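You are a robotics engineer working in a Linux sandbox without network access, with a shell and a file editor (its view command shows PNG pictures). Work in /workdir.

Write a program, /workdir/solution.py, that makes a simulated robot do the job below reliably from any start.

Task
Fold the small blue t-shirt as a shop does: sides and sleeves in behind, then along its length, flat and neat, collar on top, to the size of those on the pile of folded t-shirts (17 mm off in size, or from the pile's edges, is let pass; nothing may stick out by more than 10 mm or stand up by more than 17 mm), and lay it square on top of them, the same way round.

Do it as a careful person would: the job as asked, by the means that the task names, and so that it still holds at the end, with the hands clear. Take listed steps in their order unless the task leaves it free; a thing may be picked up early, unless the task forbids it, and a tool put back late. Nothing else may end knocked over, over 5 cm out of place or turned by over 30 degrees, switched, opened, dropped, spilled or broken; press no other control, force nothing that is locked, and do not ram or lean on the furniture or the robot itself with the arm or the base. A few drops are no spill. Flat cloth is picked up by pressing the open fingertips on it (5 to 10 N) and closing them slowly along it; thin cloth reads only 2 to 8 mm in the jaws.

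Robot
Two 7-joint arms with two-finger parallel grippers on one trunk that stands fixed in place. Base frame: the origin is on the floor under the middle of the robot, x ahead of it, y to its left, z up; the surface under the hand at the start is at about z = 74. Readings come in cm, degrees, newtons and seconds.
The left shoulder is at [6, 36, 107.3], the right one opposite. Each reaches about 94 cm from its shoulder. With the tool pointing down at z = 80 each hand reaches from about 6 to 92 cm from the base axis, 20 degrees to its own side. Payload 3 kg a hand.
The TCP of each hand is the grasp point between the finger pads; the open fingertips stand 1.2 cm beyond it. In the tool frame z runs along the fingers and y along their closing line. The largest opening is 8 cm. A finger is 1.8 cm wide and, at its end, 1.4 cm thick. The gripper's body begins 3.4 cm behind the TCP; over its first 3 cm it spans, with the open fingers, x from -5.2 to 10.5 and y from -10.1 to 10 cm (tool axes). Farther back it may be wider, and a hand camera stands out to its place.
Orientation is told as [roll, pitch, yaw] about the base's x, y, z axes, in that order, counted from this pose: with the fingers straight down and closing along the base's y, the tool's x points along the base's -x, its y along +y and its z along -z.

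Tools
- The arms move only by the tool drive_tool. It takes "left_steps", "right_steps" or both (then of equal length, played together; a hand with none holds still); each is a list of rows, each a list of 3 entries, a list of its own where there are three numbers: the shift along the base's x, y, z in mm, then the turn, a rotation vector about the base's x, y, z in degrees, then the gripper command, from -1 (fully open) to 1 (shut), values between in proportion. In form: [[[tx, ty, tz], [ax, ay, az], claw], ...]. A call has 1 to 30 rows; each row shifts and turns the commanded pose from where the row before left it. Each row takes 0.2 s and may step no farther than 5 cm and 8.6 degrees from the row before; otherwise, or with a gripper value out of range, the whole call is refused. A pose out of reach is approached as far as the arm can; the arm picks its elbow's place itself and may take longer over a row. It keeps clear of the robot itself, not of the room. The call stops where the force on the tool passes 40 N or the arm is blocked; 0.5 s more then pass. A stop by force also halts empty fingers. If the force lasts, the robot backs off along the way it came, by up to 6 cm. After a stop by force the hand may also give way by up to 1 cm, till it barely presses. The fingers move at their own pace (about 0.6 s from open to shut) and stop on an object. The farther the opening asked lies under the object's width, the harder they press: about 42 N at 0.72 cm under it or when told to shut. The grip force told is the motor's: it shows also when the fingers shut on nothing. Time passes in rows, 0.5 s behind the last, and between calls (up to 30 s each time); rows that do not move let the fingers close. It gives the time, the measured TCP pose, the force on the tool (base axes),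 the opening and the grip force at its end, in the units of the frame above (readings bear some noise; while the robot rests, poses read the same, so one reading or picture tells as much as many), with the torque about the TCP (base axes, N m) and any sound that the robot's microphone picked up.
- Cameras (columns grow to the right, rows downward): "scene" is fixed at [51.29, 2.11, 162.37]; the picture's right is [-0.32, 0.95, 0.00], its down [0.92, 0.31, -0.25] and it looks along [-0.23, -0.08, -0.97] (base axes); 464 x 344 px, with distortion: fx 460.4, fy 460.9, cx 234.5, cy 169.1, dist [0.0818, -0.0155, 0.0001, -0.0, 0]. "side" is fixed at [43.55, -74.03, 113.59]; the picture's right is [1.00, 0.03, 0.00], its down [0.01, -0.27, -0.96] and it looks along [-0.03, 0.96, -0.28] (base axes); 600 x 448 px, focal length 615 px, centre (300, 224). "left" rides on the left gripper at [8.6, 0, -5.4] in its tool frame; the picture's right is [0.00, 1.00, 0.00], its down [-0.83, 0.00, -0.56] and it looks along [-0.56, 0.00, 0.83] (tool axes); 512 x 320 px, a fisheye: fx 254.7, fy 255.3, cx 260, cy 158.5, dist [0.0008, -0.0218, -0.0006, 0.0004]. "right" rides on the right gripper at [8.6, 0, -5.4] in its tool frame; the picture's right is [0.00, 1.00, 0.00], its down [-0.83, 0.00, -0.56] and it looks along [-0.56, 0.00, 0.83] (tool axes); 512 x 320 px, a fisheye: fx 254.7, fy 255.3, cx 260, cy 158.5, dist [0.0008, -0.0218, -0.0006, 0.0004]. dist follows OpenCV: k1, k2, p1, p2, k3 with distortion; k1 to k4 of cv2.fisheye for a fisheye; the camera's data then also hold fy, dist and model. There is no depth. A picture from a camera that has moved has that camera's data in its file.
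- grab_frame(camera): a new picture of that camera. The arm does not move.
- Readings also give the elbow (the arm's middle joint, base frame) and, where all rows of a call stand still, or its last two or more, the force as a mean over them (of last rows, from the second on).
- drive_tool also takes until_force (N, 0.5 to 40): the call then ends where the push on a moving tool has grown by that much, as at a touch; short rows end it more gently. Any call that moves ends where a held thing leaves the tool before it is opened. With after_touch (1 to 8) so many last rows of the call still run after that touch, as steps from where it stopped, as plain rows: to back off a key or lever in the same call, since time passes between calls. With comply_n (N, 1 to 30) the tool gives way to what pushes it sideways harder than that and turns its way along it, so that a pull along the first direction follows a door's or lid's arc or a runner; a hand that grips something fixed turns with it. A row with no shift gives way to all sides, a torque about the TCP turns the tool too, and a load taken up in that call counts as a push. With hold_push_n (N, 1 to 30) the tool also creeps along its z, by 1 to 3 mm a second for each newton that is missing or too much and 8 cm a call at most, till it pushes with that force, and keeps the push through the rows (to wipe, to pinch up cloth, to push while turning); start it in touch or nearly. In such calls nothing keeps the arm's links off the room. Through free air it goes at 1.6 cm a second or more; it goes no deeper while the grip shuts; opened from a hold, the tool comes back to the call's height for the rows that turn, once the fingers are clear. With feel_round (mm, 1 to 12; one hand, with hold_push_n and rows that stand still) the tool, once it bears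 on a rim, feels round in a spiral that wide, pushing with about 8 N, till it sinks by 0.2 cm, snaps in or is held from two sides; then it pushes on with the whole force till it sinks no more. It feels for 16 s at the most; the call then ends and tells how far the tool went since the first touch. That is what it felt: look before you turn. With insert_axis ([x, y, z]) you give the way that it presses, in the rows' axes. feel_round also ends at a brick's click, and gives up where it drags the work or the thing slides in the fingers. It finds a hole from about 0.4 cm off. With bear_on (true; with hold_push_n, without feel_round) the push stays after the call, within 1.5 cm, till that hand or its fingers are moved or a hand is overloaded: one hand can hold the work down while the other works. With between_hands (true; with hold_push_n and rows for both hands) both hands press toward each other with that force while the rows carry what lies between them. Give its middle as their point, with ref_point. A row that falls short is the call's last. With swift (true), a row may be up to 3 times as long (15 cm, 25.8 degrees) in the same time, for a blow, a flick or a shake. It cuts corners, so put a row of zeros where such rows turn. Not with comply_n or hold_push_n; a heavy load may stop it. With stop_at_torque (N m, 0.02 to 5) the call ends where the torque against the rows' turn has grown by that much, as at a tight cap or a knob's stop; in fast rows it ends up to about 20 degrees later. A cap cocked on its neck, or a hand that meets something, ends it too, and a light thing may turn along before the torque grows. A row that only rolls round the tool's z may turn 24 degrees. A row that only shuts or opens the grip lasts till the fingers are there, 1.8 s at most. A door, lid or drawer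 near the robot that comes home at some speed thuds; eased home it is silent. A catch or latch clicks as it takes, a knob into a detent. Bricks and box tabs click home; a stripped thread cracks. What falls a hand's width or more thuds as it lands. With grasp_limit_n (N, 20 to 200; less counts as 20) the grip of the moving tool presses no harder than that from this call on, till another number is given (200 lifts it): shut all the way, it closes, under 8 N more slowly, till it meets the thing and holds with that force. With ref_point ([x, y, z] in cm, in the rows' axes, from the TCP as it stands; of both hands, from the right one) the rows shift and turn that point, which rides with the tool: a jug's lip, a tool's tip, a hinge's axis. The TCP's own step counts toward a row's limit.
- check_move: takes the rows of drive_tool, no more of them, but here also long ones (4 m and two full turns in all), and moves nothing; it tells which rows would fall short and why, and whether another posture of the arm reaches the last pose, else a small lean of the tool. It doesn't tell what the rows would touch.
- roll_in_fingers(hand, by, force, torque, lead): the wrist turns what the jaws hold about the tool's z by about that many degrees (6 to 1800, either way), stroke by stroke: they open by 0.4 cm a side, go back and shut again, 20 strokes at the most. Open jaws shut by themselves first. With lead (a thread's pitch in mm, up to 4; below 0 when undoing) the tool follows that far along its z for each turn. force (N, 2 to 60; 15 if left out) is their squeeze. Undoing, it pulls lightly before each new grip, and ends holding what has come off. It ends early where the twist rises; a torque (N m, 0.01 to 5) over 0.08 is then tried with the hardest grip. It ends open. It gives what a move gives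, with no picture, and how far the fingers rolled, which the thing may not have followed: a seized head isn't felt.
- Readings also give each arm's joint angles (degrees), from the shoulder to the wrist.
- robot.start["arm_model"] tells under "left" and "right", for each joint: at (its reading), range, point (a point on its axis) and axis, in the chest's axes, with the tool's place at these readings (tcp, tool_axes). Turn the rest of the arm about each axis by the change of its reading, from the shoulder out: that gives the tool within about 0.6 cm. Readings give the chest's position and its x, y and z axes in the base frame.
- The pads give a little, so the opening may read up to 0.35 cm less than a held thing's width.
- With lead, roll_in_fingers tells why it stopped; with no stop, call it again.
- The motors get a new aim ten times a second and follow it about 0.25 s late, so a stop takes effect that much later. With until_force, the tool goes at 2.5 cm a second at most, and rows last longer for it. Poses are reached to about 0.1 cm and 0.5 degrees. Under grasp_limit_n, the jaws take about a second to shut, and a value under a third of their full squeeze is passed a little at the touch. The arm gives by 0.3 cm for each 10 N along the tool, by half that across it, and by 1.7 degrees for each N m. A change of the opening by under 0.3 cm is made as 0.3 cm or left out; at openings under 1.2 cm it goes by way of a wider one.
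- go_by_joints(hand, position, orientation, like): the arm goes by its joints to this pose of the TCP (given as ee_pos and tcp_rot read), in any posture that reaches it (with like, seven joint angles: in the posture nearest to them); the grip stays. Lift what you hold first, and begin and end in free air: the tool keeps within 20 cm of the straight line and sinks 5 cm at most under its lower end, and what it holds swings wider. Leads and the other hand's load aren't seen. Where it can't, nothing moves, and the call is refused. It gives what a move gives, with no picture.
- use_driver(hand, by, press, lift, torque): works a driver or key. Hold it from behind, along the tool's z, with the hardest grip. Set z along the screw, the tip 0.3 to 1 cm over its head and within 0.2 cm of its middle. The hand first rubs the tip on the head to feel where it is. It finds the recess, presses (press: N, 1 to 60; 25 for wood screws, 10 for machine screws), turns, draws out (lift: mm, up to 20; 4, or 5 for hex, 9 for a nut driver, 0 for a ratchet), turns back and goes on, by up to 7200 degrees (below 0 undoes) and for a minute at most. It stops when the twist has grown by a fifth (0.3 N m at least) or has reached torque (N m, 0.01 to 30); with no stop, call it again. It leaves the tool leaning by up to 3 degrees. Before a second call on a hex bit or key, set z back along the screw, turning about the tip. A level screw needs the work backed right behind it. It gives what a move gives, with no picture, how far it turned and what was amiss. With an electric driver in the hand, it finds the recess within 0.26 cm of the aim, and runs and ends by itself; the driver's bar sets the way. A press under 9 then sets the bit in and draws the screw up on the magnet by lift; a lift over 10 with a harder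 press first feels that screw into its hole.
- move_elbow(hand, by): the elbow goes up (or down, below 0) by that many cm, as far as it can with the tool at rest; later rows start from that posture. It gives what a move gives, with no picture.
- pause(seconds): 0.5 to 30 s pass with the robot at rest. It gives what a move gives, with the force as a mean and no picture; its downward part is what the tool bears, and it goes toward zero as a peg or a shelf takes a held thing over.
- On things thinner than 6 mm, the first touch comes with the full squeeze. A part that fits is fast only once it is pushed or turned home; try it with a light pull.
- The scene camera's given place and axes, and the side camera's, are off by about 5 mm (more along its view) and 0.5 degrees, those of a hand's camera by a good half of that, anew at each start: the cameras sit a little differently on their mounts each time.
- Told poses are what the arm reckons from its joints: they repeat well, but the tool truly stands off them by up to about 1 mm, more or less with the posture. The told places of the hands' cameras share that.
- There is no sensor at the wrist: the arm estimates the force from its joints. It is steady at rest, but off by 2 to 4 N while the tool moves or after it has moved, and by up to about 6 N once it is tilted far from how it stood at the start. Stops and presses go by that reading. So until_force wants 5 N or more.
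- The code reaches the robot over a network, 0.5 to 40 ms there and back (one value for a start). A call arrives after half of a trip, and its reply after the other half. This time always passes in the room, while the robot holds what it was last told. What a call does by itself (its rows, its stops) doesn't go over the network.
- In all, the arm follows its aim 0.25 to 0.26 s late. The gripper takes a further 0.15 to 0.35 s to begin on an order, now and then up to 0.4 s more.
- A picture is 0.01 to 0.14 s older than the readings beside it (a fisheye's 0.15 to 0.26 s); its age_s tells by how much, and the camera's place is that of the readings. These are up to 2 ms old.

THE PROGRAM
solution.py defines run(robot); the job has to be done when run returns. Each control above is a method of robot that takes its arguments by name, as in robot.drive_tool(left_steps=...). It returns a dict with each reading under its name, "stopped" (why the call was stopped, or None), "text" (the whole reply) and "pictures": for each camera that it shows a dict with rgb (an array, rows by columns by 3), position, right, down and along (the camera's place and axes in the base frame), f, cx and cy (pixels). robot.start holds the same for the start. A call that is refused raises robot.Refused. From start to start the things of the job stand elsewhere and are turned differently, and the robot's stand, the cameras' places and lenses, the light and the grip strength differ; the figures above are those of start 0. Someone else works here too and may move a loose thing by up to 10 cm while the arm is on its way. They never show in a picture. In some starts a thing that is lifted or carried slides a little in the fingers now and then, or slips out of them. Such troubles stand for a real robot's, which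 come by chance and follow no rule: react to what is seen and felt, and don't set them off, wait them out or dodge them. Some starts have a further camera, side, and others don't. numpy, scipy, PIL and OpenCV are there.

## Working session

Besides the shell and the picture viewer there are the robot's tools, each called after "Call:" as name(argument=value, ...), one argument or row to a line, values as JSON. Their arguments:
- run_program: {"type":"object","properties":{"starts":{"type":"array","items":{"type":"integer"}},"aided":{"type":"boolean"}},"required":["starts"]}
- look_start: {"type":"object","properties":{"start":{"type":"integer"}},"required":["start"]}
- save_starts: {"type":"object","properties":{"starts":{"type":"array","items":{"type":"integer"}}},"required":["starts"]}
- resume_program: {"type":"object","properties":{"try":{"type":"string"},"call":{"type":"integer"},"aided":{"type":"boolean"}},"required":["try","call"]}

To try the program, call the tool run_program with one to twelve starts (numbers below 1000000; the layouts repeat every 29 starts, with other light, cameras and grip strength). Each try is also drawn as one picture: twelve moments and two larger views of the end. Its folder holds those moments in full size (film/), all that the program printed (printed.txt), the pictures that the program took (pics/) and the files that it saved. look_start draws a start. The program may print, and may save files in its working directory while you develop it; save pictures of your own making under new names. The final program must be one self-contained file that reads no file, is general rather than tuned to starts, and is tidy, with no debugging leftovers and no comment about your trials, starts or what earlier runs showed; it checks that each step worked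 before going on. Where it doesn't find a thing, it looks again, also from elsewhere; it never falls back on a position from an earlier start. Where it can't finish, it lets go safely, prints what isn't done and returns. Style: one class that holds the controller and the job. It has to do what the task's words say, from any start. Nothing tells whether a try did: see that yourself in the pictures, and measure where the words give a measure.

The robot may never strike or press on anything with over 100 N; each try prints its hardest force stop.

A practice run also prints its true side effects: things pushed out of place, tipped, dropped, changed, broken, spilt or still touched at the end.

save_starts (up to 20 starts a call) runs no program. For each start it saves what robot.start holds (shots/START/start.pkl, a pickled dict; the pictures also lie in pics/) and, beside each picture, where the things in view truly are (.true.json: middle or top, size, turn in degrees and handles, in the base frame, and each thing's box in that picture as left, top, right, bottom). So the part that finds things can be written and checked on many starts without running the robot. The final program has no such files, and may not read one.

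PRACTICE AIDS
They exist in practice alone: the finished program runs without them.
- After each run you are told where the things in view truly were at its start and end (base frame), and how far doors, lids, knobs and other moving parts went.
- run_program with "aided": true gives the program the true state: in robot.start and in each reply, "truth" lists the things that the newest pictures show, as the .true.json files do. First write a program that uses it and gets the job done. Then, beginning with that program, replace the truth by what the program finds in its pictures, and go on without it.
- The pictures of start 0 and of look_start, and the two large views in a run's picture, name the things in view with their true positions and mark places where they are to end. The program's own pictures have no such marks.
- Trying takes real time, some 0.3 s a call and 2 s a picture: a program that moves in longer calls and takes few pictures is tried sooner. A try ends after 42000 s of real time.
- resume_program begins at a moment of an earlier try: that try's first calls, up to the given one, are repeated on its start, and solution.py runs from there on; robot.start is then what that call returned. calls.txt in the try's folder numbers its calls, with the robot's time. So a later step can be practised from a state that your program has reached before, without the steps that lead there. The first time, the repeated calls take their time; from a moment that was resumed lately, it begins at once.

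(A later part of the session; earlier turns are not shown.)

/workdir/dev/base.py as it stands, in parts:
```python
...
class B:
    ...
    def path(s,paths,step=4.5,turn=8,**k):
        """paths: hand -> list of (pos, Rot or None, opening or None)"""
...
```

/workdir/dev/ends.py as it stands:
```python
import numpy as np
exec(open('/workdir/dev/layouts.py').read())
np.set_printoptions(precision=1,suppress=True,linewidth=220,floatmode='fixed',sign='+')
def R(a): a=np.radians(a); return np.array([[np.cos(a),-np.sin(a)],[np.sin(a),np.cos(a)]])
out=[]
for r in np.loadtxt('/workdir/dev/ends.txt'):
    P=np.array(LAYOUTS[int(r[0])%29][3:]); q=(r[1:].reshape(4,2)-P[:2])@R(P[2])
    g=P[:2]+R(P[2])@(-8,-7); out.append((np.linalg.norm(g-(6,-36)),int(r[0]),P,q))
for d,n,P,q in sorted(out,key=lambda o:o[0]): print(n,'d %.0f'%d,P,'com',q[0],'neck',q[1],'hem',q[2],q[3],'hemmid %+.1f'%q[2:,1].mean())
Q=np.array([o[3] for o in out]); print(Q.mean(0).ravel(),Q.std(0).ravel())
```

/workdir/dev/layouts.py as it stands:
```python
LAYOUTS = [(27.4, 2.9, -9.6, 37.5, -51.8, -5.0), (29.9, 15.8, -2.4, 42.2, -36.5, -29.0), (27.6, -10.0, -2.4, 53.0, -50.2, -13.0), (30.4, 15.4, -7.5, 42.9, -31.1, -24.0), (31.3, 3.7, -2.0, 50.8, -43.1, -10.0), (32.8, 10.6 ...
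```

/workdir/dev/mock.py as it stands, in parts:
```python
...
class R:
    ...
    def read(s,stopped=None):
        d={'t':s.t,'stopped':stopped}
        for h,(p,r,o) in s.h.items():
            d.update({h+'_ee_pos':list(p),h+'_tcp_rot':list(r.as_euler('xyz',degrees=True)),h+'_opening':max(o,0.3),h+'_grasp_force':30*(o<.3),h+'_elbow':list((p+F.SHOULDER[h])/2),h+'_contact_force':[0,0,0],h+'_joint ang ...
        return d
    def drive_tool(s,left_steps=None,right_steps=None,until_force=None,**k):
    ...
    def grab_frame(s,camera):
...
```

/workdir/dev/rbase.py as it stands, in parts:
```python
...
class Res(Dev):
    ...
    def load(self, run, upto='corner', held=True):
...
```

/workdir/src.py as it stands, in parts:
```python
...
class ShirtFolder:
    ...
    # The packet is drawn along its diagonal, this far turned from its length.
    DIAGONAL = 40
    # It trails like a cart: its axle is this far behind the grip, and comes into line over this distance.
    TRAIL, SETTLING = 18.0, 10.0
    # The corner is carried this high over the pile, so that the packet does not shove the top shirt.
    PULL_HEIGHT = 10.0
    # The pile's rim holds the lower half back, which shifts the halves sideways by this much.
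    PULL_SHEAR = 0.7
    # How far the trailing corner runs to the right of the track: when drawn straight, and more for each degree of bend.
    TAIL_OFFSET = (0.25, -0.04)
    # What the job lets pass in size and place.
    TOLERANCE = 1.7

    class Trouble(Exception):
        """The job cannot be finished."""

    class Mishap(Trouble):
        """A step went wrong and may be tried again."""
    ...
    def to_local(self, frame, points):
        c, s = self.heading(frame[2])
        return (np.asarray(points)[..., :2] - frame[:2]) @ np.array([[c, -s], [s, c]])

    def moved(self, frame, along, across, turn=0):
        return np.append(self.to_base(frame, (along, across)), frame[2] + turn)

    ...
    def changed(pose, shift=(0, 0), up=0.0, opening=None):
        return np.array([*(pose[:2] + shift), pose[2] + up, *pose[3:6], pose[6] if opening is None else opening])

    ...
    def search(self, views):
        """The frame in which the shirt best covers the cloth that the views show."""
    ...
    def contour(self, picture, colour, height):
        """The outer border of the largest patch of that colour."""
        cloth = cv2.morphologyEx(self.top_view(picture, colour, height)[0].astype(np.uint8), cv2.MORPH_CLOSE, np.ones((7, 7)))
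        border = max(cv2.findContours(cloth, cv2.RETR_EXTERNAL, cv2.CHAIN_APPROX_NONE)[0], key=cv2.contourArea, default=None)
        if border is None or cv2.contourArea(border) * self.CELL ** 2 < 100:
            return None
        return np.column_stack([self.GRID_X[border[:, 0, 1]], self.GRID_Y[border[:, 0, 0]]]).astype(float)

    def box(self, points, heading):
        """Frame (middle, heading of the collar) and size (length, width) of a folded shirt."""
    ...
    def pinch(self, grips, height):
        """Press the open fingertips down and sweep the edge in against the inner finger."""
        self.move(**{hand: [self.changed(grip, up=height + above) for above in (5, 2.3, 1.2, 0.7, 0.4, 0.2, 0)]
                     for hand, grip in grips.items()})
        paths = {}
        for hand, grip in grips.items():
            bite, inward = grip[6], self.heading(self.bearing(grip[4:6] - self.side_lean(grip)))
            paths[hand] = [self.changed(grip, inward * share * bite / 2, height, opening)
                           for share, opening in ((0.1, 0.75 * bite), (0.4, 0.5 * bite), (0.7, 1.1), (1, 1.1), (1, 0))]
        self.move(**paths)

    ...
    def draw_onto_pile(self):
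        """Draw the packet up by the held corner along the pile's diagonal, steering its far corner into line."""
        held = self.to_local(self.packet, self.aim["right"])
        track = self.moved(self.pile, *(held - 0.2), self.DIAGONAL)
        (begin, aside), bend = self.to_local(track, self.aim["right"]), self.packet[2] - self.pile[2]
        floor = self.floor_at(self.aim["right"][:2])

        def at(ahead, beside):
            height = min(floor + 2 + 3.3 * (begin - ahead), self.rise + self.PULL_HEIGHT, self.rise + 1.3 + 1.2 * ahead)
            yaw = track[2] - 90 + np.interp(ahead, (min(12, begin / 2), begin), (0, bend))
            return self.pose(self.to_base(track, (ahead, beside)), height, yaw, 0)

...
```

```bash
cd /workdir && grep '^STOP' runs/037_start354/log.txt | cut -c1-1500; python - <<'E'
import pickle,glob
s=pickle.load(open('shots/6/start.pkl','rb'))
for j in s['arm_model']['left']['joints'] if isinstance(s['arm_model']['left'],dict) and 'joints' in s['arm_model']['left'] else [s['arm_model']['left']]: print(j)
E
python - <<'E'
import glob,re,numpy as np
# pinch closing rows: duration, force and joints of the hem hand
for f in sorted(glob.glob('/workdir/runs/03[57]_*/log.txt')+glob.glob('/workdir/runs/029_*/log.txt')):
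    L=open(f).read().split('\n')
    for i,l in enumerate(L):
        if l.startswith('pinch') and '|l' in L[i-2] and '|r' in L[i-2]:
            a,b=L[i-4],L[i-2]
            J=re.findall(r'\[([^\]]*)\]',L[i-1])
            for k,h in enumerate('lr'):
                m=re.search(r'\|%s \[([^\]]*)\] err\[([^\]]*)\] F\[([^\]]*)\]'%h,b); m0=re.search(r'\|%s \[([^\]]*)\] err\[([^\]]*)\] F\[([^\]]*)\]'%h,a)
                j=eval('['+J[2*k+1]+']')
                if j[5]<17 and m0: print(f.split('/')[3],h,m.group(1),'F0',m0.group(3),'F',m.group(3),'elb',J[2*k],j)
E
```

```text
STOP {'left': array([ 28.8 ,   3.09,  75.03, -14.8 ,   0.77,   2.9 ,   0.  ]), 'right': array([ 57.35, -13.84,  75.03,  -4.8 ,   0.25,   2.99,   0.  ])} stopped in row 5 (left hand): the force on the tool passed its limit at 48 N (the readings are from after the stop); the commanded pose is now the measured one turn about the tool's z of: [300.0, -120.0] / right joints allow a turn about the tool's z of: [130.0, -280.0] / chest position: [-0.0, -0.02, 107.3] / chest axes: [[1.0, 0.0, 0.0001], [0.0, 1.0, 0.0], [-0.0001, 0.0, 1.0]] / stops so far: 1, the hardest at 48 N / stopped in row 5 (left hand): the force on the tool passed its limit at 48 N (the readings are from after the stop); the commanded pose is now the measured one
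{'at': [3.79, -31.18, 3.22, 147.79, 1.86, 63.3, 5.68], 'range': [[-164.0, 164.0], [-99.0, 99.0], [-164.0, 164.0], [6.0, 174.0], [-164.0, 164.0], [-33.0, 179.0], [-209.0, 119.0]], 'point': [[6.0, 36.0, 0.0], [6.0, 36.0, 0.0], [-10.33, 37.08, 27.03], [-3.32, 36.15, 31.3], [34.48, 32.11, 21.45], [34.48, 32.11, 21.45], [43.25, 31.23, 10.76]], 'axis': [[0.0, 0.0, -1.0], [0.0661, 0.9978, 0.0], [0.5166, -0.0342, -0.8555], [0.1139, 0.9931, 0.0291], [-0.8894, 0.0889, 0.4483], [0.0994, 0.995, 0.0], [-0.0011, 0.0001, 1.0]], 'slides': [False, False, False, False, False, False, False], 'tcp': [43.26, 31.23, 0.76], 'tool_axes': [[-1.0, 0.0005, -0.0011], [0.0005, 1.0, -0.0001], [0.0011, -0.0001, -1.0]]}
029_start158 l 28.39, 1.38, 75.41 F0 -0.3, 2.4, 6.5 F -1.5, 2.4, 9.4 elb 21.68, 22.89, 132.8 [33.2, 24.5, 17.0, 147.0, -39.4, 14.6, 79.9]
029_start169 r 54.44, -16.43, 75.44 F0 -3.9, 2.6, 7.2 F -0.1, 1.2, 6.9 elb 28.5, -29.09, 129.91 [15.0, 31.5, 5.9, 130.8, -0.8, 16.8, 11.2]
029_start169 l 54.0, 28.92, 75.41 F0 -1.9, -1.6, 6.0 F -1.7, -0.4, 6.2 elb 28.5, 36.89, 131.01 [-6.8, 29.1, 12.1, 137.2, -10.8, 14.7, 3.2]
029_start29 r 56.85, -25.42, 75.48 F0 -3.0, 0.2, 7.6 F -0.6, 0.7, 6.3 elb 28.98, -32.0, 130.1 [9.1, 31.1, 2.5, 131.4, 5.5, 16.6, 5.9]
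029_start41 l 54.14, 36.66, 75.42 F0 -1.6, -0.3, 8.4 F 0.3, 1.0, 9.1 elb 27.89, 39.29, 131.28 [-11.9, 28.3, 8.9, 138.3, -5.0, 13.6, 2.9]
029_start45 r 56.03, -30.69, 75.37 F0 -2.7, 1.2, 2.4 F 0.9, -0.8, 3.5 elb 28.79, -34.61, 130.59 [2.3, 29.9, 3.4, 134.1, 6.0, 15.8, -1.8]
029_start54 r 54.67, -25.68, 75.4 F0 -1.6, 0.7, 5.1 F 0.1, -0.2, 5.3 elb 28.41, -32.6, 130.79 [7.1, 29.3, 4.3, 135.9, 3.1, 13.4, 19.2]
035_start291 l 29.36, 0.36, 75.41 F0 0.7, 1.7, 6.2 F 0.0, 0.5, 6.9 elb 22.01, 22.48, 132.4 [33.5, 25.5, 17.1, 144.7, -36.7, 16.0, 82.4]
035_start293 l 30.46, 1.31, 75.39 F0 -0.7, -0.6, 6.0 F -2.1, -1.7, 6.7 elb 21.9, 22.81, 132.61 [33.9, 25.0, 14.9, 145.4, -36.3, 14.7, 75.3]
035_start296 l 28.71, 2.91, 75.42 F0 -0.5, 2.4, 9.6 F -2.5, 0.7, 11.5 elb 21.49, 23.39, 133.1 [32.9, 23.5, 15.2, 148.9, -41.7, 12.9, 73.2]
035_start301 l 28.07, 3.51, 75.43 F0 0.9, 3.3, 11.3 F 2.1, 0.5, 10.6 elb 20.9, 23.09, 133.4 [35.6, 22.6, 12.7, 150.6, -41.2, 11.1, 71.6]
037_start351 l 30.74, 1.3, 75.41 F0 -2.1, 0.9, 12.9 F -0.5, -1.4, 8.1 elb 22.22, 22.99, 132.5 [32.6, 25.3, 15.7, 145.0, -37.4, 15.0, 76.1]
037_start354 l 28.94, 3.04, 75.38 F0 -1.5, 5.3, 14.7 F 0.2, -0.4, 4.8 elb 22.49, 24.2, 132.9 [28.3, 24.3, 18.6, 148.3, -46.2, 14.0, 75.6]
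037_start359 l 27.42, 3.6, 75.43 F0 1.2, 2.4, 13.0 F 2.0, -0.7, 6.1 elb 21.0, 23.4, 133.4 [34.1, 22.6, 14.4, 150.9, -43.0, 11.7, 73.5]
037_start360 l 54.44, 36.62, 75.48 F0 -1.9, -0.7, 11.4 F 0.8, 0.6, 9.1 elb 28.0, 39.59, 131.19 [-12.8, 28.5, 9.7, 137.6, -6.5, 14.2, 3.1]
037_start361 l 28.94, 1.61, 75.45 F0 -0.9, 4.7, 14.9 F 0.4, 1.2, 3.4 elb 22.6, 23.69, 132.61 [28.6, 25.2, 20.2, 146.3, -43.3, 16.0, 81.9]
```

```bash
cd /workdir && cat > dev/endstats.py <<'E'
# outline of the blue packet in the last right picture, in the true pile frame
import sys,glob,pickle,json,cv2,numpy as np
sys.path[:0]=['/workdir','/workdir/dev']
import src
exec(open('/workdir/dev/layouts.py').read())
np.set_printoptions(precision=1,suppress=True,linewidth=220,floatmode='fixed',sign='+')
F=src.ShirtFolder.__new__(src.ShirtFolder); F.table=74.0
def load(f):
    j=json.load(open(f[:-3]+'json')); return {**j,'rgb':cv2.imread(f)[...,::-1]}
out=[]
print('start  L   heading  left(fold,collar) right(fold,collar) fold collar | length width')
for d in sys.argv[1:]:
    n=int(d.rstrip('/').split('start')[-1]); P=np.array(LAYOUTS[n%29][3:])
    fs=sorted(glob.glob(d+'/*look_right.pkl'))
    p=pickle.load(open(fs[-1],'rb')) if fs else load(sorted(glob.glob(d+'/pics/*_right.png'))[-1])
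    pts=F.contour(p,'blue',5.2)
    try: fr,size=F.box(pts,P[2])
    except Exception: continue
    q=F.to_local(P,pts)
    if np.abs(q).max()>16: continue
    e=[]
    for side in (1,-1):
        for lo,hi in ((-10,-5),(3,8)):
            m=(q[:,0]>lo)&(q[:,0]<hi)&(q[:,1]*side>6); e.append(np.median(q[m,1])*side-9.45+.1)
    r=[fr[2]-P[2],*e,-np.percentile(q[:,0],1)-11.45+.1,q[:,0].max()-11.45+.1,size[0]-22.9,size[1]-18.9]
    out.append(r); print(n,'%2d'%(n%29),np.array(r))
out=np.array(out); print('mean  ',out.mean(0)); print('std   ',out.std(0))
E
python dev/endstats.py runs/036_*; python dev/endstats.py runs/038_* runs/037_start3{49,51,57,58,60,61}
```

```text
start  L   heading  left(fold,collar) right(fold,collar) fold collar | length width
310 20 [+3.9 -0.2 +0.5 +0.3 -0.5 +1.0 -1.6 -1.2 +0.1]
312 22 [+0.1 -0.4 -0.7 +0.5 +0.2 -0.6 +0.1 -1.1 -0.4]
313 23 [-0.4 +0.3 +0.4 -0.9 -0.5 -0.4 -0.0 -1.2 -0.4]
316 26 [+1.7 -0.0 +0.2 -1.0 -1.1 -1.1 +0.6 -1.1 -0.9]
318 28 [-3.1 -0.1 -0.7 -0.4 +0.4 -0.2 -0.3 -1.3 -0.3]
319  0 [+3.0 +1.0 +1.6 -0.1 -0.8 +0.5 +0.5 +0.2 +0.7]
321  2 [-0.8 +0.0 -0.0 -0.9 -0.2 -0.8 +0.3 -0.7 -0.3]
326  7 [+1.9 +0.0 +0.4 +0.2 -0.3 +0.3 +0.4 -0.1 +0.2]
337 18 [+0.9 -0.1 +0.0 +0.4 +0.3 +0.7 +0.2 +0.2 +0.3]
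338 19 [+1.8 -0.5 -0.1 +0.1 -0.3 +0.3 -1.1 -1.3 -0.5]
344 25 [+1.7 +0.5 +0.9 -0.7 -1.0 +0.3 +0.0 -0.2 -0.3]
346 27 [+1.2 +0.2 +0.4 -0.9 -0.7 -0.9 +0.7 -0.5 -0.5]
mean   [+1.0 +0.1 +0.2 -0.3 -0.4 -0.1 -0.0 -0.7 -0.2]
std    [+1.8 +0.4 +0.6 +0.6 +0.5 +0.7 +0.7 +0.6 +0.4]
start  L   heading  left(fold,collar) right(fold,collar) fold collar | length width
407  1 [+5.3 -0.6 +0.3 +0.9 -0.2 +1.1 -0.7 -0.1 +0.4]
409  3 [+0.2 -0.8 -0.8 +0.1 -0.0 +0.9 -1.5 -1.0 -0.8]
410  4 [-1.3 -0.1 -0.7 +0.1 +0.4 +0.9 -0.8 -0.4 -0.4]
411  5 [+3.4 -0.2 +0.7 -0.3 -0.9 -0.4 +0.0 -0.8 -0.3]
412  6 [-0.5 +0.2 +0.1 +0.6 +0.7 +0.2 +0.4 +0.4 +0.8]
414  8 [+0.5 +0.2 +0.2 -0.2 -0.3 +0.8 -0.7 -0.1 -0.1]
415  9 [+0.8 -1.2 -1.2 +0.6 +0.3 +0.8 -0.9 -0.4 -0.8]
416 10 [-0.3 -1.1 -0.7 -0.2 +0.4 +0.2 -1.0 -1.2 -0.9]
417 11 [+2.6 -0.6 +0.0 -0.0 -0.4 +0.4 -0.9 -1.1 -0.6]
418 12 [+1.9 +0.2 +0.6 -0.0 -0.3 +0.0 +0.2 -0.0 +0.0]
419 13 [+4.8 -0.8 +0.4 -0.9 -1.7 +1.0 -1.0 -1.2 -1.5]
420 14 [-0.3 -0.1 +0.0 +0.6 +0.9 +0.4 -0.2 -0.4 +0.9]
349  1 [+1.2 -0.6 -0.2 -0.0 -0.0 -0.2 -0.7 -1.2 -0.4]
351  3 [+2.5 -0.9 -0.5 -0.3 -0.9 +0.6 -1.1 -1.0 -1.2]
357  9 [+2.0 -0.2 +0.3 -0.5 -0.8 -0.1 -0.7 -1.0 -0.6]
358 10 [+2.6 -0.1 +0.4 +0.2 -0.4 +0.6 -1.3 -0.9 -0.0]
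360 12 [+1.9 +0.1 +0.5 +0.4 -0.1 +1.0 -0.5 +0.3 +0.4]
361 13 [+0.3 +0.4 +0.3 -0.5 -0.6 -0.1 -0.3 -0.8 -0.3]
mean   [+1.5 -0.3 -0.0 +0.0 -0.2 +0.5 -0.6 -0.6 -0.3]
std    [+1.8 +0.5 +0.5 +0.4 +0.6 +0.5 +0.5 +0.5 +0.6]
```

```bash
cd /workdir && python dev/endstats.py runs/035_*; cp dev/ends.txt dev/ends_old.txt; cat > dev/ends.txt <<'E'
407 40.5 -35.6 51.3 -40.4 49.0 -36.4 46.8 -40.6
409 41.3 -30.5 51.8 -34.8 50.0 -32.8 48.4 -35.3
410 49.7 -43.1 61.2 -45.3 57.8 -43.2 57.2 -46.4
411 49.9 -30.9 60.4 -27.2 57.2 -27.0 58.3 -29.1
412 53.1 -33.8 64.0 -29.0 58.8 -27.4 61.4 -31.7
414 53.0 -39.2 63.6 -34.1 59.3 -33.5 60.9 -37.1
415 42.5 -41.4 54.0 -42.2 50.7 -40.9 50.7 -44.1
416 39.0 -41.8 49.8 -41.9 47.5 -40.6 47.2 -44.0
417 48.7 -39.3 59.3 -42.7 57.7 -40.1 56.4 -43.6
418 49.1 -36.7 60.5 -33.7 56.6 -33.4 56.9 -37.9
419 36.6 -29.7 47.5 -26.6 44.2 -26.0 44.6 -28.2
420 45.5 -40.2 56.5 -42.4 54.8 -39.2 53.7 -43.9
349 41.3 -35.9 51.0 -41.2 50.0 -38.6 48.3 -41.0
351 41.4 -30.2 52.3 -33.7 49.6 -31.5 47.8 -34.8
357 43.4 -40.7 54.6 -40.8 52.5 -39.4 51.2 -43.6
358 38.4 -41.5 49.6 -40.4 46.7 -40.5 46.5 -43.3
360 48.8 -36.8 60.0 -33.6 55.9 -32.9 56.9 -38.6
361 37.8 -29.6 49.0 -27.0 45.9 -27.4 46.3 -30.3
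E
python dev/ends.py; sed 's/ends.txt/ends_old.txt/' dev/ends.py | python - | tail -26
```

```text
start  L   heading  left(fold,collar) right(fold,collar) fold collar | length width
291  1 [-1.9 -0.4 -0.9 +0.8 +1.2 +0.7 -0.7 -0.5 +0.3]
293  3 [-0.1 -0.3 -0.4 +0.1 +0.0 +0.5 -1.1 -1.0 -0.2]
294  4 [-1.1 +0.3 -0.2 +0.2 +0.3 -0.3 +0.5 -0.4 +0.2]
295  5 [+2.2 -0.2 +0.2 +0.2 -0.3 -0.3 +0.1 -0.5 -0.2]
296  6 [-1.3 -0.6 -0.8 -0.2 +0.2 -0.7 +0.4 -0.8 -0.7]
298  8 [-4.7 -0.8 -1.1 +0.3 +1.9 -0.3 -0.0 -0.9 +0.4]
299  9 [+0.0 -0.7 -0.7 -0.1 -0.1 +0.2 -0.7 -0.8 -0.9]
300 10 [+0.1 -0.5 -0.3 -0.5 -0.2 +0.8 -1.5 -0.9 -0.8]
301 11 [-1.0 -0.1 -0.3 +0.4 +0.8 +0.4 -0.2 -0.4 +0.3]
304 14 [-0.5 -0.3 -0.2 -0.4 +0.1 -0.3 -0.8 -1.3 -0.3]
305 15 [-1.1 -0.2 -0.3 -0.1 +0.3 -0.2 -0.2 -0.7 -0.2]
307 17 [+1.0 +0.2 +0.2 -0.6 -0.9 -0.7 +0.0 -1.1 -0.6]
mean   [-0.7 -0.3 -0.4 +0.0 +0.3 -0.0 -0.4 -0.8 -0.2]
std    [+1.6 +0.3 +0.4 +0.4 +0.7 +0.5 +0.6 +0.3 +0.4]
407 d 26 [+42.2 -36.5 -29.0] com [-1.9 -0.0] neck [+9.8 +1.0] hem [+5.9 +3.4] [+6.0 -1.4] hemmid +1.0
349 d 26 [+42.2 -36.5 -29.0] com [-1.1 +0.1] neck [+10.0  +0.2] hem [+7.8 +1.9] [+7.5 -1.0] hemmid +0.5
419 d 26 [+38.6 -29.9 +11.0] com [-1.9 +0.6] neck [+9.4 +1.5] hem [+6.2 +2.8] [+6.2 +0.5] hemmid +1.6
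361 d 26 [+38.6 -29.9 +11.0] com [-0.7 +0.4] neck [+10.8  +0.9] hem [+7.6 +1.1] [+7.5 -1.9] hemmid -0.4
409 d 27 [+42.9 -31.1 -24.0] com [-1.7 -0.1] neck [+9.6 +0.2] hem [+7.2 +1.3] [+6.7 -1.6] hemmid -0.1
351 d 27 [+42.9 -31.1 -24.0] com [-1.7 +0.2] neck [+9.6 +1.4] hem [+6.3 +2.4] [+6.0 -1.4] hemmid +0.5
416 d 29 [+40.0 -41.6  -1.0] com [-1.0 -0.2] neck [+9.8 -0.1] hem [+7.5 +1.1] [+7.2 -2.3] hemmid -0.6
358 d 29 [+40.0 -41.6  -1.0] com [-1.6 +0.1] neck [+9.6 +1.4] hem [+6.7 +1.2] [+6.5 -1.6] hemmid -0.2
415 d 32 [+44.1 -41.2  -5.0] com [-1.6 -0.3] neck [+9.9 -0.1] hem [+6.5 +0.9] [+6.8 -2.3] hemmid -0.7
357 d 32 [+44.1 -41.2  -5.0] com [-0.7 +0.4] neck [+10.4  +1.3] hem [+8.2 +2.5] [+7.3 -1.8] hemmid +0.4
420 d 33 [+46.3 -40.3 -11.0] com [-0.8 -0.1] neck [+10.4  -0.1] hem [+8.1 +2.7] [+8.0 -2.1] hemmid +0.3
417 d 35 [+49.8 -40.1 -21.0] com [-1.3 +0.4] neck [+9.8 +1.0] hem [+7.4 +2.8] [+7.4 -0.9] hemmid +1.0
410 d 38 [+50.8 -43.1 -10.0] com [-1.1 -0.2] neck [+10.6  -0.4] hem [+6.9 +1.1] [+6.9 -2.1] hemmid -0.5
418 d 39 [+50.1 -36.8 +11.0] com [-1.0 +0.3] neck [+10.8  +1.1] hem [+7.0 +2.1] [+6.5 -2.4] hemmid -0.1
360 d 39 [+50.1 -36.8 +11.0] com [-1.3 +0.2] neck [+10.3  +1.3] hem [+6.4 +2.7] [+6.3 -3.1] hemmid -0.2
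411 d 40 [+51.0 -31.2 +18.0] com [-1.0 +0.6] neck [+10.2  +0.9] hem [+7.2 +2.1] [+7.6 -0.3] hemmid +0.9
412 d 45 [+53.9 -33.4 +28.0] com [-0.9 +0.0] neck [+11.0  -0.9] hem [+7.1 +3.0] [+7.4 -2.0] hemmid +0.5
414 d 46 [+54.1 -39.0 +26.0] com [-1.1 +0.3] neck [+10.7  +0.2] hem [+7.1 +2.7] [+6.9 -1.3] hemmid +0.7
[ -1.2  +0.2 +10.2  +0.6  +7.1  +2.1  +6.9  -1.6] [+0.4 +0.3 +0.5 +0.7 +0.6 +0.8 +0.6 +0.8]
291 d 26 [+42.2 -36.5 -29.0] com [-1.4 -0.6] neck [+9.9 -0.9] hem [+7.3 +1.4] [+6.9 -2.8] hemmid -0.7
293 d 27 [+42.9 -31.1 -24.0] com [-1.4 -0.1] neck [+9.5 +0.2] hem [+7.5 +2.0] [+7.0 -3.7] hemmid -0.8
310 d 28 [+39.1 -43.6  -7.0] com [-2.0 +0.5] neck [+9.2 +0.6] hem [+6.4 +4.1] [+6.7 -0.8] hemmid +1.7
300 d 29 [+40.0 -41.6  -1.0] com [-1.3 +0.2] neck [+9.9 +0.7] hem [+7.7 +1.6] [+7.3 -2.3] hemmid -0.3
299 d 32 [+44.1 -41.2  -5.0] com [-1.2 -0.1] neck [+9.8 +0.1] hem [+7.7 +1.8] [+6.9 -1.9] hemmid -0.1
319 d 32 [+37.5 -51.8  -5.0] com [-1.0 +0.8] neck [+10.9  +1.6] hem [+7.2 +4.0] [+7.5 -2.5] hemmid +0.8
318 d 32 [+45.5 -37.0  -1.0] com [-0.7 +0.2] neck [+10.1  -0.5] hem [+8.1 +2.0] [+7.8 -1.7] hemmid +0.2
304 d 33 [+46.3 -40.3 -11.0] com [-0.7 -0.0] neck [+10.0  -0.3] hem [+8.9 +2.1] [+8.2 -1.5] hemmid +0.3
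307 d 35 [+45.8 -50.6 -23.0] com [-0.6 +0.6] neck [+10.5  +1.0] hem [+8.6 +2.9] [+7.8 -1.2] hemmid +0.9
301 d 35 [+49.8 -40.1 -21.0] com [-0.7 -0.4] neck [+10.7  -0.4] hem [+7.4 +1.0] [+7.3 -4.2] hemmid -1.6
294 d 38 [+50.8 -43.1 -10.0] com [-0.5 +0.0] neck [+11.2  -0.6] hem [+7.6 +2.3] [+7.7 -3.3] hemmid -0.5
312 d 39 [+48.0 -40.6 +16.0] com [-0.4 +0.1] neck [+11.2  +0.1] hem [+8.4 +2.3] [+8.3 -2.6] hemmid -0.2
295 d 40 [+51.0 -31.2 +18.0] com [-1.0 +0.1] neck [+10.2  +1.5] hem [+7.8 +3.3] [+7.1 -2.6] hemmid +0.3
305 d 42 [+44.4 -49.2 +28.0] com [-0.7 +0.0] neck [+10.2  +0.1] hem [+8.5 +1.8] [+8.1 -1.4] hemmid +0.2
321 d 42 [+53.0 -50.2 -13.0] com [-0.3 +0.1] neck [+11.1  +0.1] hem [+8.3 +1.1] [+7.3 -2.9] hemmid -0.9
326 d 43 [+59.4 -35.4 -31.0] com [-1.1 +0.3] neck [+10.8  +0.4] hem [+6.9 +3.5] [+6.2 -2.0] hemmid +0.7
344 d 44 [+51.5 -50.7  +6.0] com [-1.0 +0.6] neck [+10.6  +1.1] hem [+7.4 +2.7] [+6.6 -1.0] hemmid +0.9
296 d 45 [+53.9 -33.4 +28.0] com [-0.4 -0.1] neck [+10.9  -1.0] hem [+7.9 +1.9] [+8.3 -2.5] hemmid -0.3
337 d 45 [+59.5 -39.7 -14.0] com [-0.8 +0.1] neck [+11.0  -0.2] hem [+7.0 +2.1] [+6.9 -3.3] hemmid -0.6
316 d 45 [+57.0 -43.8  -2.0] com [-0.4 +0.7] neck [+10.9  +1.2] hem [+8.3 +2.4] [+8.2 -1.8] hemmid +0.3
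313 d 46 [+52.7 -48.4 +15.0] com [-0.4 +0.4] neck [+10.4  +0.7] hem [+8.7 +1.5] [+7.6 -1.5] hemmid -0.0
346 d 48 [+61.4 -34.7  +2.0] com [-0.3 +0.5] neck [+11.0  +1.0] hem [+8.1 +2.8] [+7.9 -2.7] hemmid +0.1
338 d 50 [+62.0 -37.5  +6.0] com [-1.2 -0.3] neck [+9.7 +1.0] hem [+7.9 +1.1] [+7.0 -2.6] hemmid -0.8
[ -0.8  +0.2 +10.4  +0.3  +7.8  +2.2  +7.4  -2.3] [+0.4 +0.3 +0.6 +0.7 +0.6 +0.8 +0.6 +0.9]
```

```bash
cd /workdir && cat > solution.py <<'E'
import numpy as np
def run(robot):
    def show(tag,s):
        print(tag,'t=%.1f'%s['t'],(s['stopped'] or '')[:70],*[(h,s[h+'_ee_pos'],s[h+'_contact_force'],s[h+'_wrist_torque'],s[h+'_opening'],s[h+'_grasp_force']) for h in ('left',)],s['left_joint angles'],s['left_elbow'])
    s=robot.start; show('start',s)
    def rows(bite,ang):
        d=np.array([np.cos(np.radians(ang)),np.sin(np.radians(ang)),0]); last=0; out=[]
        for share,o in ((0.1,0.75*bite),(0.4,0.5*bite),(0.7,1.1),(1,1.1),(1,0)):
            out.append([(10*d*(share-last)*bite/2).tolist(),[0,0,0],1-o/4]); last=share
        return out
    L,R=rows(3.0,s['left_tcp_rot'][2]+90),rows(3.3,s['right_tcp_rot'][2]+90)
    show('1-4',robot.drive_tool(left_steps=L[:4],right_steps=R[:4]))
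    show('5',robot.drive_tool(left_steps=L[4:],right_steps=R[4:]))
    robot.grab_frame(camera='scene')
    try: robot.grab_frame(camera='side')
    except Exception: pass
    for k in range(3): show('wait',robot.pause(seconds=0.6))
E
sed -n 33,40p runs/038_start412/calls.txt
```

```text
33 41.3 s grab_frame
34 41.3 s grab_frame
35 43.6 s drive_tool
36 47.1 s drive_tool
37 47.9 s drive_tool
38 49.7 s drive_tool
39 50.4 s drive_tool
40 52.9 s drive_tool
```

Call:
resume_program(
  try="038_start412",
  call=35,
)

```text
start 412: the program ran to its end; ended at 54 s after 7 calls; force stops 0; side effects: child tee is still touched; picture: runs/039_start412/film.png
truly, at the start (base frame, cm): small blue t-shirt middle [52.9, 6.8, 74.2], its own corners (two of the hem, then the upper outer ends) [[26.4, -3.6, 74.2], [34.5, 28.7, 74.2], [70.2, 28.5, 74.3], [57.8, -20.4, 74.3]], the middle of its top edge [72.6, 1.9, 74.2], 100% lying open; folded red t-shirt middle [53.9, -33.3, 77.1], turned -62.0 degrees; folded yellow t-shirt middle [53.6, -33.5, 75.0], turned -65.0 degrees
truly, at the end (base frame, cm): small blue t-shirt middle [52.8, 10.8, 74.2], its own corners (two of the hem, then the upper outer ends) [[27.2, 3.7, 74.5], [34.5, 32.5, 74.2], [70.0, 32.3, 74.2], [58.0, -13.7, 74.1]], the middle of its top edge [72.3, 5.7, 74.2], 100% lying open; folded yellow t-shirt middle [53.6, -33.5, 75.0], turned -65.0 degrees; folded red t-shirt middle [54.0, -33.3, 77.1], turned -62.0 degrees
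start t=43.6  ('left', [28.4, 1.71, 75.36], [1.4, 2.2, 8.3], [0.02, 0.1, -0.05], 2.99, 0.0) [34.1, 24.2, 15.8, 147.5, -39.2, 13.9, 72.5] [21.49, 22.8, 132.9]
1-4 t=44.9  ('left', [28.74, 3.03, 75.39], [0.4, -2.3, 13.0], [0.21, 0.02, 0.05], 1.03, 0.0) [33.7, 23.4, 14.4, 149.1, -40.5, 12.7, 72.0] [21.39, 23.32, 133.09]
5 t=50.4  ('left', [28.75, 3.19, 75.46], [-0.3, 0.6, 6.1], [0.07, -0.39, -0.03], 0.4, 9.4) [33.6, 23.1, 14.6, 149.2, -40.2, 13.3, 71.6] [21.32, 23.3, 133.19]
wait t=51.6  ('left', [28.74, 3.19, 75.37], [-1.6, 1.7, 16.8], [0.21, -0.36, -0.03], 0.4, 11.1) [33.7, 23.3, 14.4, 149.1, -40.5, 13.1, 71.9] [21.42, 23.29, 133.21]
wait t=52.8  ('left', [28.74, 3.2, 75.4], [-1.2, -1.3, 5.3], [0.15, -0.34, -0.16], 0.4, 10.4) [33.7, 23.2, 14.5, 149.2, -40.4, 13.2, 71.8] [21.3, 23.29, 133.21]
wait t=53.9  ('left', [28.76, 3.23, 75.43], [0.6, -0.9, 2.9], [0.06, -0.11, -0.21], 0.4, 9.6) [33.6, 23.1, 14.6, 149.2, -40.3, 13.3, 71.7] [21.3, 23.29, 133.21]
```

```bash
cd /workdir && cat > solution.py <<'E'
import numpy as np
def run(robot):
    def show(tag,s):
        print(tag,'t=%.1f'%s['t'],(s['stopped'] or '')[:70],s['left_ee_pos'],s['left_contact_force'],s['left_joint angles'],s['left_elbow'])
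    def go(tag,rows,n=4):
        show(tag,robot.drive_tool(left_steps=rows))
        for k in range(n): show('  wait',robot.pause(seconds=0.5))
    g=0.25; show('start',robot.start)
    ang=np.radians(robot.start['left_tcp_rot'][2]); side=np.array([-np.sin(ang),np.cos(ang),0])
    up,down=[[0,0,20],[0,0,0],g],[[[0,0,-d],[0,0,0],g] for d in (10,5,3,2)]
    go('air',[up],2)
    go('lean toward robot 8',[[[0,0,1],(8*side).tolist(),g]]+down)
    go('lean away 8',[up]+[[[0,0,0],(-8*side).tolist(),g]]*2+down)
    go('upright, x+3',[up,[[30,0,-1],(8*side).tolist(),g]]+down)
E
```

```text
(no output)
```

Call:
resume_program(
  try="038_start412",
  call=35,
)

```text
start 412: the program ran to its end; ended at 64 s after 18 calls; force stops 0; side effects: child tee is still touched; picture: runs/040_start412/film.png
truly, at the start (base frame, cm): small blue t-shirt middle [52.9, 6.8, 74.2], its own corners (two of the hem, then the upper outer ends) [[26.4, -3.6, 74.2], [34.5, 28.7, 74.2], [70.2, 28.5, 74.3], [57.8, -20.4, 74.3]], the middle of its top edge [72.6, 1.9, 74.2], 100% lying open; folded red t-shirt middle [53.9, -33.3, 77.1], turned -62.0 degrees; folded yellow t-shirt middle [53.6, -33.5, 75.0], turned -65.0 degrees
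truly, at the end (base frame, cm): small blue t-shirt middle [52.9, 11.2, 74.2], its own corners (two of the hem, then the upper outer ends) [[26.5, 0.9, 74.2], [34.6, 33.1, 74.2], [70.3, 32.9, 74.2], [57.8, -16.1, 74.1]], the middle of its top edge [72.5, 6.2, 74.2], 100% lying open; folded yellow t-shirt middle [53.6, -33.5, 75.0], turned -65.0 degrees; folded red t-shirt middle [54.0, -33.3, 77.1], turned -62.0 degrees
start t=43.6  [28.4, 1.71, 75.36] [1.4, 2.2, 8.3] [34.1, 24.2, 15.8, 147.5, -39.2, 13.9, 72.5] [21.49, 22.8, 132.9]
air t=44.3  [28.29, 1.8, 76.99] [1.5, 0.2, 1.2] [31.4, 21.1, 19.3, 149.0, -35.6, 15.8, 69.6] [20.49, 24.02, 133.99]
  wait t=45.3  [28.34, 1.75, 77.04] [1.6, 0.1, 1.5] [31.2, 21.1, 19.5, 148.9, -35.6, 16.0, 69.1] [20.49, 24.02, 133.99]
  wait t=46.3  [28.33, 1.75, 77.04] [1.6, 0.1, 1.5] [31.2, 21.1, 19.5, 148.9, -35.6, 16.0, 69.1] [20.49, 24.02, 133.99]
lean toward robot 8 t=47.9  [28.38, 1.68, 75.47] [-1.2, 2.9, 12.6] [23.8, 26.1, 26.2, 145.5, -26.1, 21.2, 58.2] [23.32, 24.41, 132.42]
  wait t=48.9  [28.38, 1.68, 75.47] [-1.0, 2.8, 12.7] [23.8, 26.1, 26.2, 145.5, -26.1, 21.2, 58.2] [23.32, 24.41, 132.42]
  wait t=49.9  [28.38, 1.68, 75.47] [-0.9, 2.8, 12.6] [23.8, 26.1, 26.2, 145.5, -26.1, 21.2, 58.2] [23.32, 24.41, 132.42]
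  wait t=50.9  [28.38, 1.68, 75.47] [-1.0, 2.7, 12.7] [23.8, 26.1, 26.2, 145.5, -26.1, 21.2, 58.2] [23.32, 24.41, 132.42]
  wait t=51.9  [28.38, 1.68, 75.47] [-1.0, 2.8, 12.7] [23.8, 26.1, 26.2, 145.5, -26.1, 21.2, 58.2] [23.32, 24.41, 132.42]
lean away 8 t=53.9  [28.38, 1.72, 75.47] [0.5, 2.8, 11.1] [49.6, 23.3, 0.3, 147.7, -58.4, 8.1, 93.0] [19.01, 20.7, 133.07]
  wait t=54.9  [28.38, 1.72, 75.47] [0.5, 2.6, 11.1] [49.5, 23.3, 0.3, 147.7, -58.4, 8.0, 92.9] [19.01, 20.7, 133.07]
  wait t=55.9  [28.38, 1.72, 75.47] [0.5, 2.7, 11.0] [49.5, 23.3, 0.3, 147.7, -58.4, 8.0, 92.9] [19.01, 20.7, 133.07]
  wait t=56.9  [28.38, 1.72, 75.47] [0.5, 2.7, 11.0] [49.5, 23.3, 0.3, 147.7, -58.4, 8.0, 92.9] [19.01, 20.7, 133.07]
  wait t=57.9  [28.38, 1.72, 75.47] [0.5, 2.6, 11.1] [49.5, 23.3, 0.3, 147.7, -58.4, 8.0, 92.9] [19.01, 20.7, 133.07]
upright, x+3 t=59.7  [31.41, 1.7, 75.46] [-2.2, -0.4, 15.3] [30.3, 25.5, 16.7, 144.8, -38.1, 15.2, 67.6] [22.69, 23.49, 132.41]
  wait t=60.7  [31.41, 1.7, 75.47] [-1.1, -0.6, 13.1] [30.3, 25.5, 16.8, 144.8, -38.0, 15.2, 67.6] [22.69, 23.49, 132.41]
  wait t=61.7  [31.41, 1.7, 75.47] [-1.1, -0.5, 13.1] [30.3, 25.5, 16.8, 144.8, -38.0, 15.2, 67.6] [22.69, 23.49, 132.41]
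  wait t=62.7  [31.41, 1.7, 75.47] [-1.1, -0.6, 13.1] [30.3, 25.5, 16.8, 144.8, -38.0, 15.2, 67.6] [22.69, 23.49, 132.41]
  wait t=63.7  [31.41, 1.7, 75.47] [-1.2, -0.5, 13.2] [30.3, 25.5, 16.8, 144.8, -38.0, 15.2, 67.6] [22.69, 23.49, 132.41]
```

```bash
cd /workdir && cat > solution.py <<'E'
import numpy as np
def run(robot):
    def show(tag,s):
        print(tag,'t=%.1f'%s['t'],(s['stopped'] or '')[:70],s['left_ee_pos'],s['left_contact_force'],s['left_opening'],s['left_grasp_force'],s['left_joint angles'][4:6])
    def go(tag,rows,n=3):
        show(tag,robot.drive_tool(left_steps=rows))
        for k in range(n): show('  wait',robot.pause(seconds=0.5))
    s=robot.start; g=0.25; show('start',s)
    ang=np.radians(s['left_tcp_rot'][2]); side=np.array([-np.sin(ang),np.cos(ang),0]); ahead=np.array([np.cos(ang),np.sin(ang),0])
    def rows(bite=3.0):
        last=0; out=[]
        for share,o in ((0.1,0.75*bite),(0.4,0.5*bite),(0.7,1.1),(1,1.1),(1,0)):
            out.append([(10*side*(share-last)*bite/2).tolist(),[0,0,0],1-o/4]); last=share
        return out
    up,down=[[0,0,20],[0,0,0],g],[[[0,0,-d],[0,0,0],g] for d in (10,5,3,2)]
    go('lean toward robot 8',[up,[(1.7*ahead+(0,0,1.1)).tolist(),(8*side).tolist(),g]]+down,0)
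    go('pinch',rows())
    go('upright again, gripping',[[(-1.7*ahead-(0,0,1.1)).tolist(),(-8*side).tolist(),1]])
    go('1.5 mm higher',[[[0,0,1.5],[0,0,0],1]])
    go('in the air',[[[0,0,10],[0,0,0],1]])
E
```

```text
(no output)
```

Call:
resume_program(
  try="038_start412",
  call=35,
)

```text
start 412: the program ran to its end; ended at 62 s after 17 calls; force stops 0; side effects: child tee is still touched; picture: runs/041_start412/film.png
truly, at the start (base frame, cm): small blue t-shirt middle [52.9, 6.8, 74.2], its own corners (two of the hem, then the upper outer ends) [[26.4, -3.6, 74.2], [34.5, 28.7, 74.2], [70.2, 28.5, 74.3], [57.8, -20.4, 74.3]], the middle of its top edge [72.6, 1.9, 74.2], 100% lying open; folded red t-shirt middle [53.9, -33.3, 77.1], turned -62.0 degrees; folded yellow t-shirt middle [53.6, -33.5, 75.0], turned -65.0 degrees
truly, at the end (base frame, cm): small blue t-shirt middle [52.7, 11.1, 74.3], its own corners (two of the hem, then the upper outer ends) [[27.1, 3.6, 74.8], [34.2, 32.7, 74.2], [70.0, 32.8, 74.2], [57.8, -16.1, 74.1]], the middle of its top edge [72.3, 6.1, 74.2], 100% lying open; folded yellow t-shirt middle [53.6, -33.5, 75.0], turned -65.0 degrees; folded red t-shirt middle [54.0, -33.3, 77.1], turned -62.0 degrees
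start t=43.6  [28.4, 1.71, 75.36] [1.4, 2.2, 8.3] 2.99 0.0 [-39.2, 13.9]
lean toward robot 8 t=45.3  [28.53, 1.65, 75.48] [-1.2, 3.3, 11.1] 2.97 0.0 [-26.1, 21.4]
pinch t=47.5  [28.99, 3.08, 75.5] [-0.4, 0.1, 8.4] 0.4 31.1 [-26.1, 21.1]
  wait t=48.5  [28.99, 3.08, 75.49] [-1.9, 1.8, 14.4] 0.4 30.1 [-26.1, 21.1]
  wait t=49.5  [29.0, 3.08, 75.47] [-2.0, 0.9, 18.9] 0.4 30.4 [-26.2, 21.1]
  wait t=50.5  [29.0, 3.1, 75.54] [0.0, -0.6, 4.8] 0.37 30.1 [-26.4, 20.9]
upright again, gripping t=51.3  [28.82, 3.17, 75.45] [0.5, -0.7, 10.2] 0.37 30.0 [-38.1, 12.5]
  wait t=52.3  [28.83, 3.16, 75.41] [-3.0, 3.3, 22.2] 0.37 29.9 [-38.3, 12.4]
  wait t=53.3  [28.82, 3.16, 75.41] [0.3, 3.4, 21.4] 0.37 30.6 [-38.3, 12.4]
  wait t=54.3  [28.8, 3.16, 75.44] [1.6, 0.2, 8.4] 0.37 29.9 [-38.2, 12.4]
1.5 mm higher t=55.0  [28.8, 3.17, 75.43] [-0.1, 1.3, 12.6] 0.37 29.9 [-38.2, 12.4]
  wait t=56.0  [28.8, 3.18, 75.46] [1.9, -0.4, 5.6] 0.37 30.1 [-38.1, 12.5]
  wait t=57.1  [28.8, 3.18, 75.45] [1.1, -0.3, 7.6] 0.37 29.7 [-38.2, 12.4]
  wait t=58.1  [28.8, 3.17, 75.43] [0.5, 1.0, 13.1] 0.37 30.1 [-38.2, 12.4]
in the air t=58.8  [28.74, 3.32, 76.17] [1.5, -0.2, -0.2] 0.37 30.1 [-36.7, 13.3]
  wait t=59.8  [28.73, 3.3, 76.18] [1.5, -0.2, -0.2] 0.37 29.9 [-36.7, 13.3]
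  wait t=60.8  [28.74, 3.3, 76.18] [1.6, -0.1, -0.3] 0.37 29.8 [-36.7, 13.3]
  wait t=61.8  [28.74, 3.3, 76.18] [1.4, -0.1, -0.3] 0.37 29.9 [-36.7, 13.3]
```

```bash
cd /workdir && python - <<'E'
s=open('src.py').read()
def rep(a,b):
    global s
    assert s.count(a)==1,a
    s=s.replace(a,b)
rep('''        """Press the open fingertips down and sweep the edge in against the inner finger."""''',
    '''        """Press the open fingertips down, sweep the edge in against the inner finger, and ease off for the squeeze."""''')
rep('''            paths[hand] = [self.changed(grip, inward * share * bite / 2, height, opening)
''','''            paths[hand] = [self.changed(grip, inward * share * bite / 2, height if share < 1 else max(height, 0), opening)
''')
rep('TAIL_OFFSET = (0.25, -0.04)','TAIL_OFFSET = (0.45, -0.04)')
rep('track = self.moved(self.pile, *(held - 0.2), self.DIAGONAL)','track = self.moved(self.pile, *(held + self.PULL_AIM), self.DIAGONAL)')
rep('''    # How far the trailing corner runs''','''    # The held corner is set down this far (along, across) from its place, since it shifts as the fingers open.
    PULL_AIM = (0.15, -0.25)
    # How far the trailing corner runs''')
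open('src.py','w').write(s)
E
cp src.py solution.py; cp src.py dev/src_v11.py; python dev/mock.py 6 | tail -3; awk 'length>135' src.py | wc -l
python -c "print([s%29 for s in (421,422,423,427,430,441,435,448,455,442,437,460)])"
```

```text
    tail [14.5 -1.9] -0.8
The shirt lies on the pile, folded to 22.7 by 18.9 cm; the pile measures 22.9 by 18.9 cm.
6 t=135 cpu 4 far 67.9pinch 69.0letgo2 near 24.0letgo2 35.4letgo1 gap 5.6 letgo2 ARMS slide0:14.1 after1:14.7
4
[15, 16, 17, 21, 24, 6, 0, 13, 20, 7, 2, 25]
```

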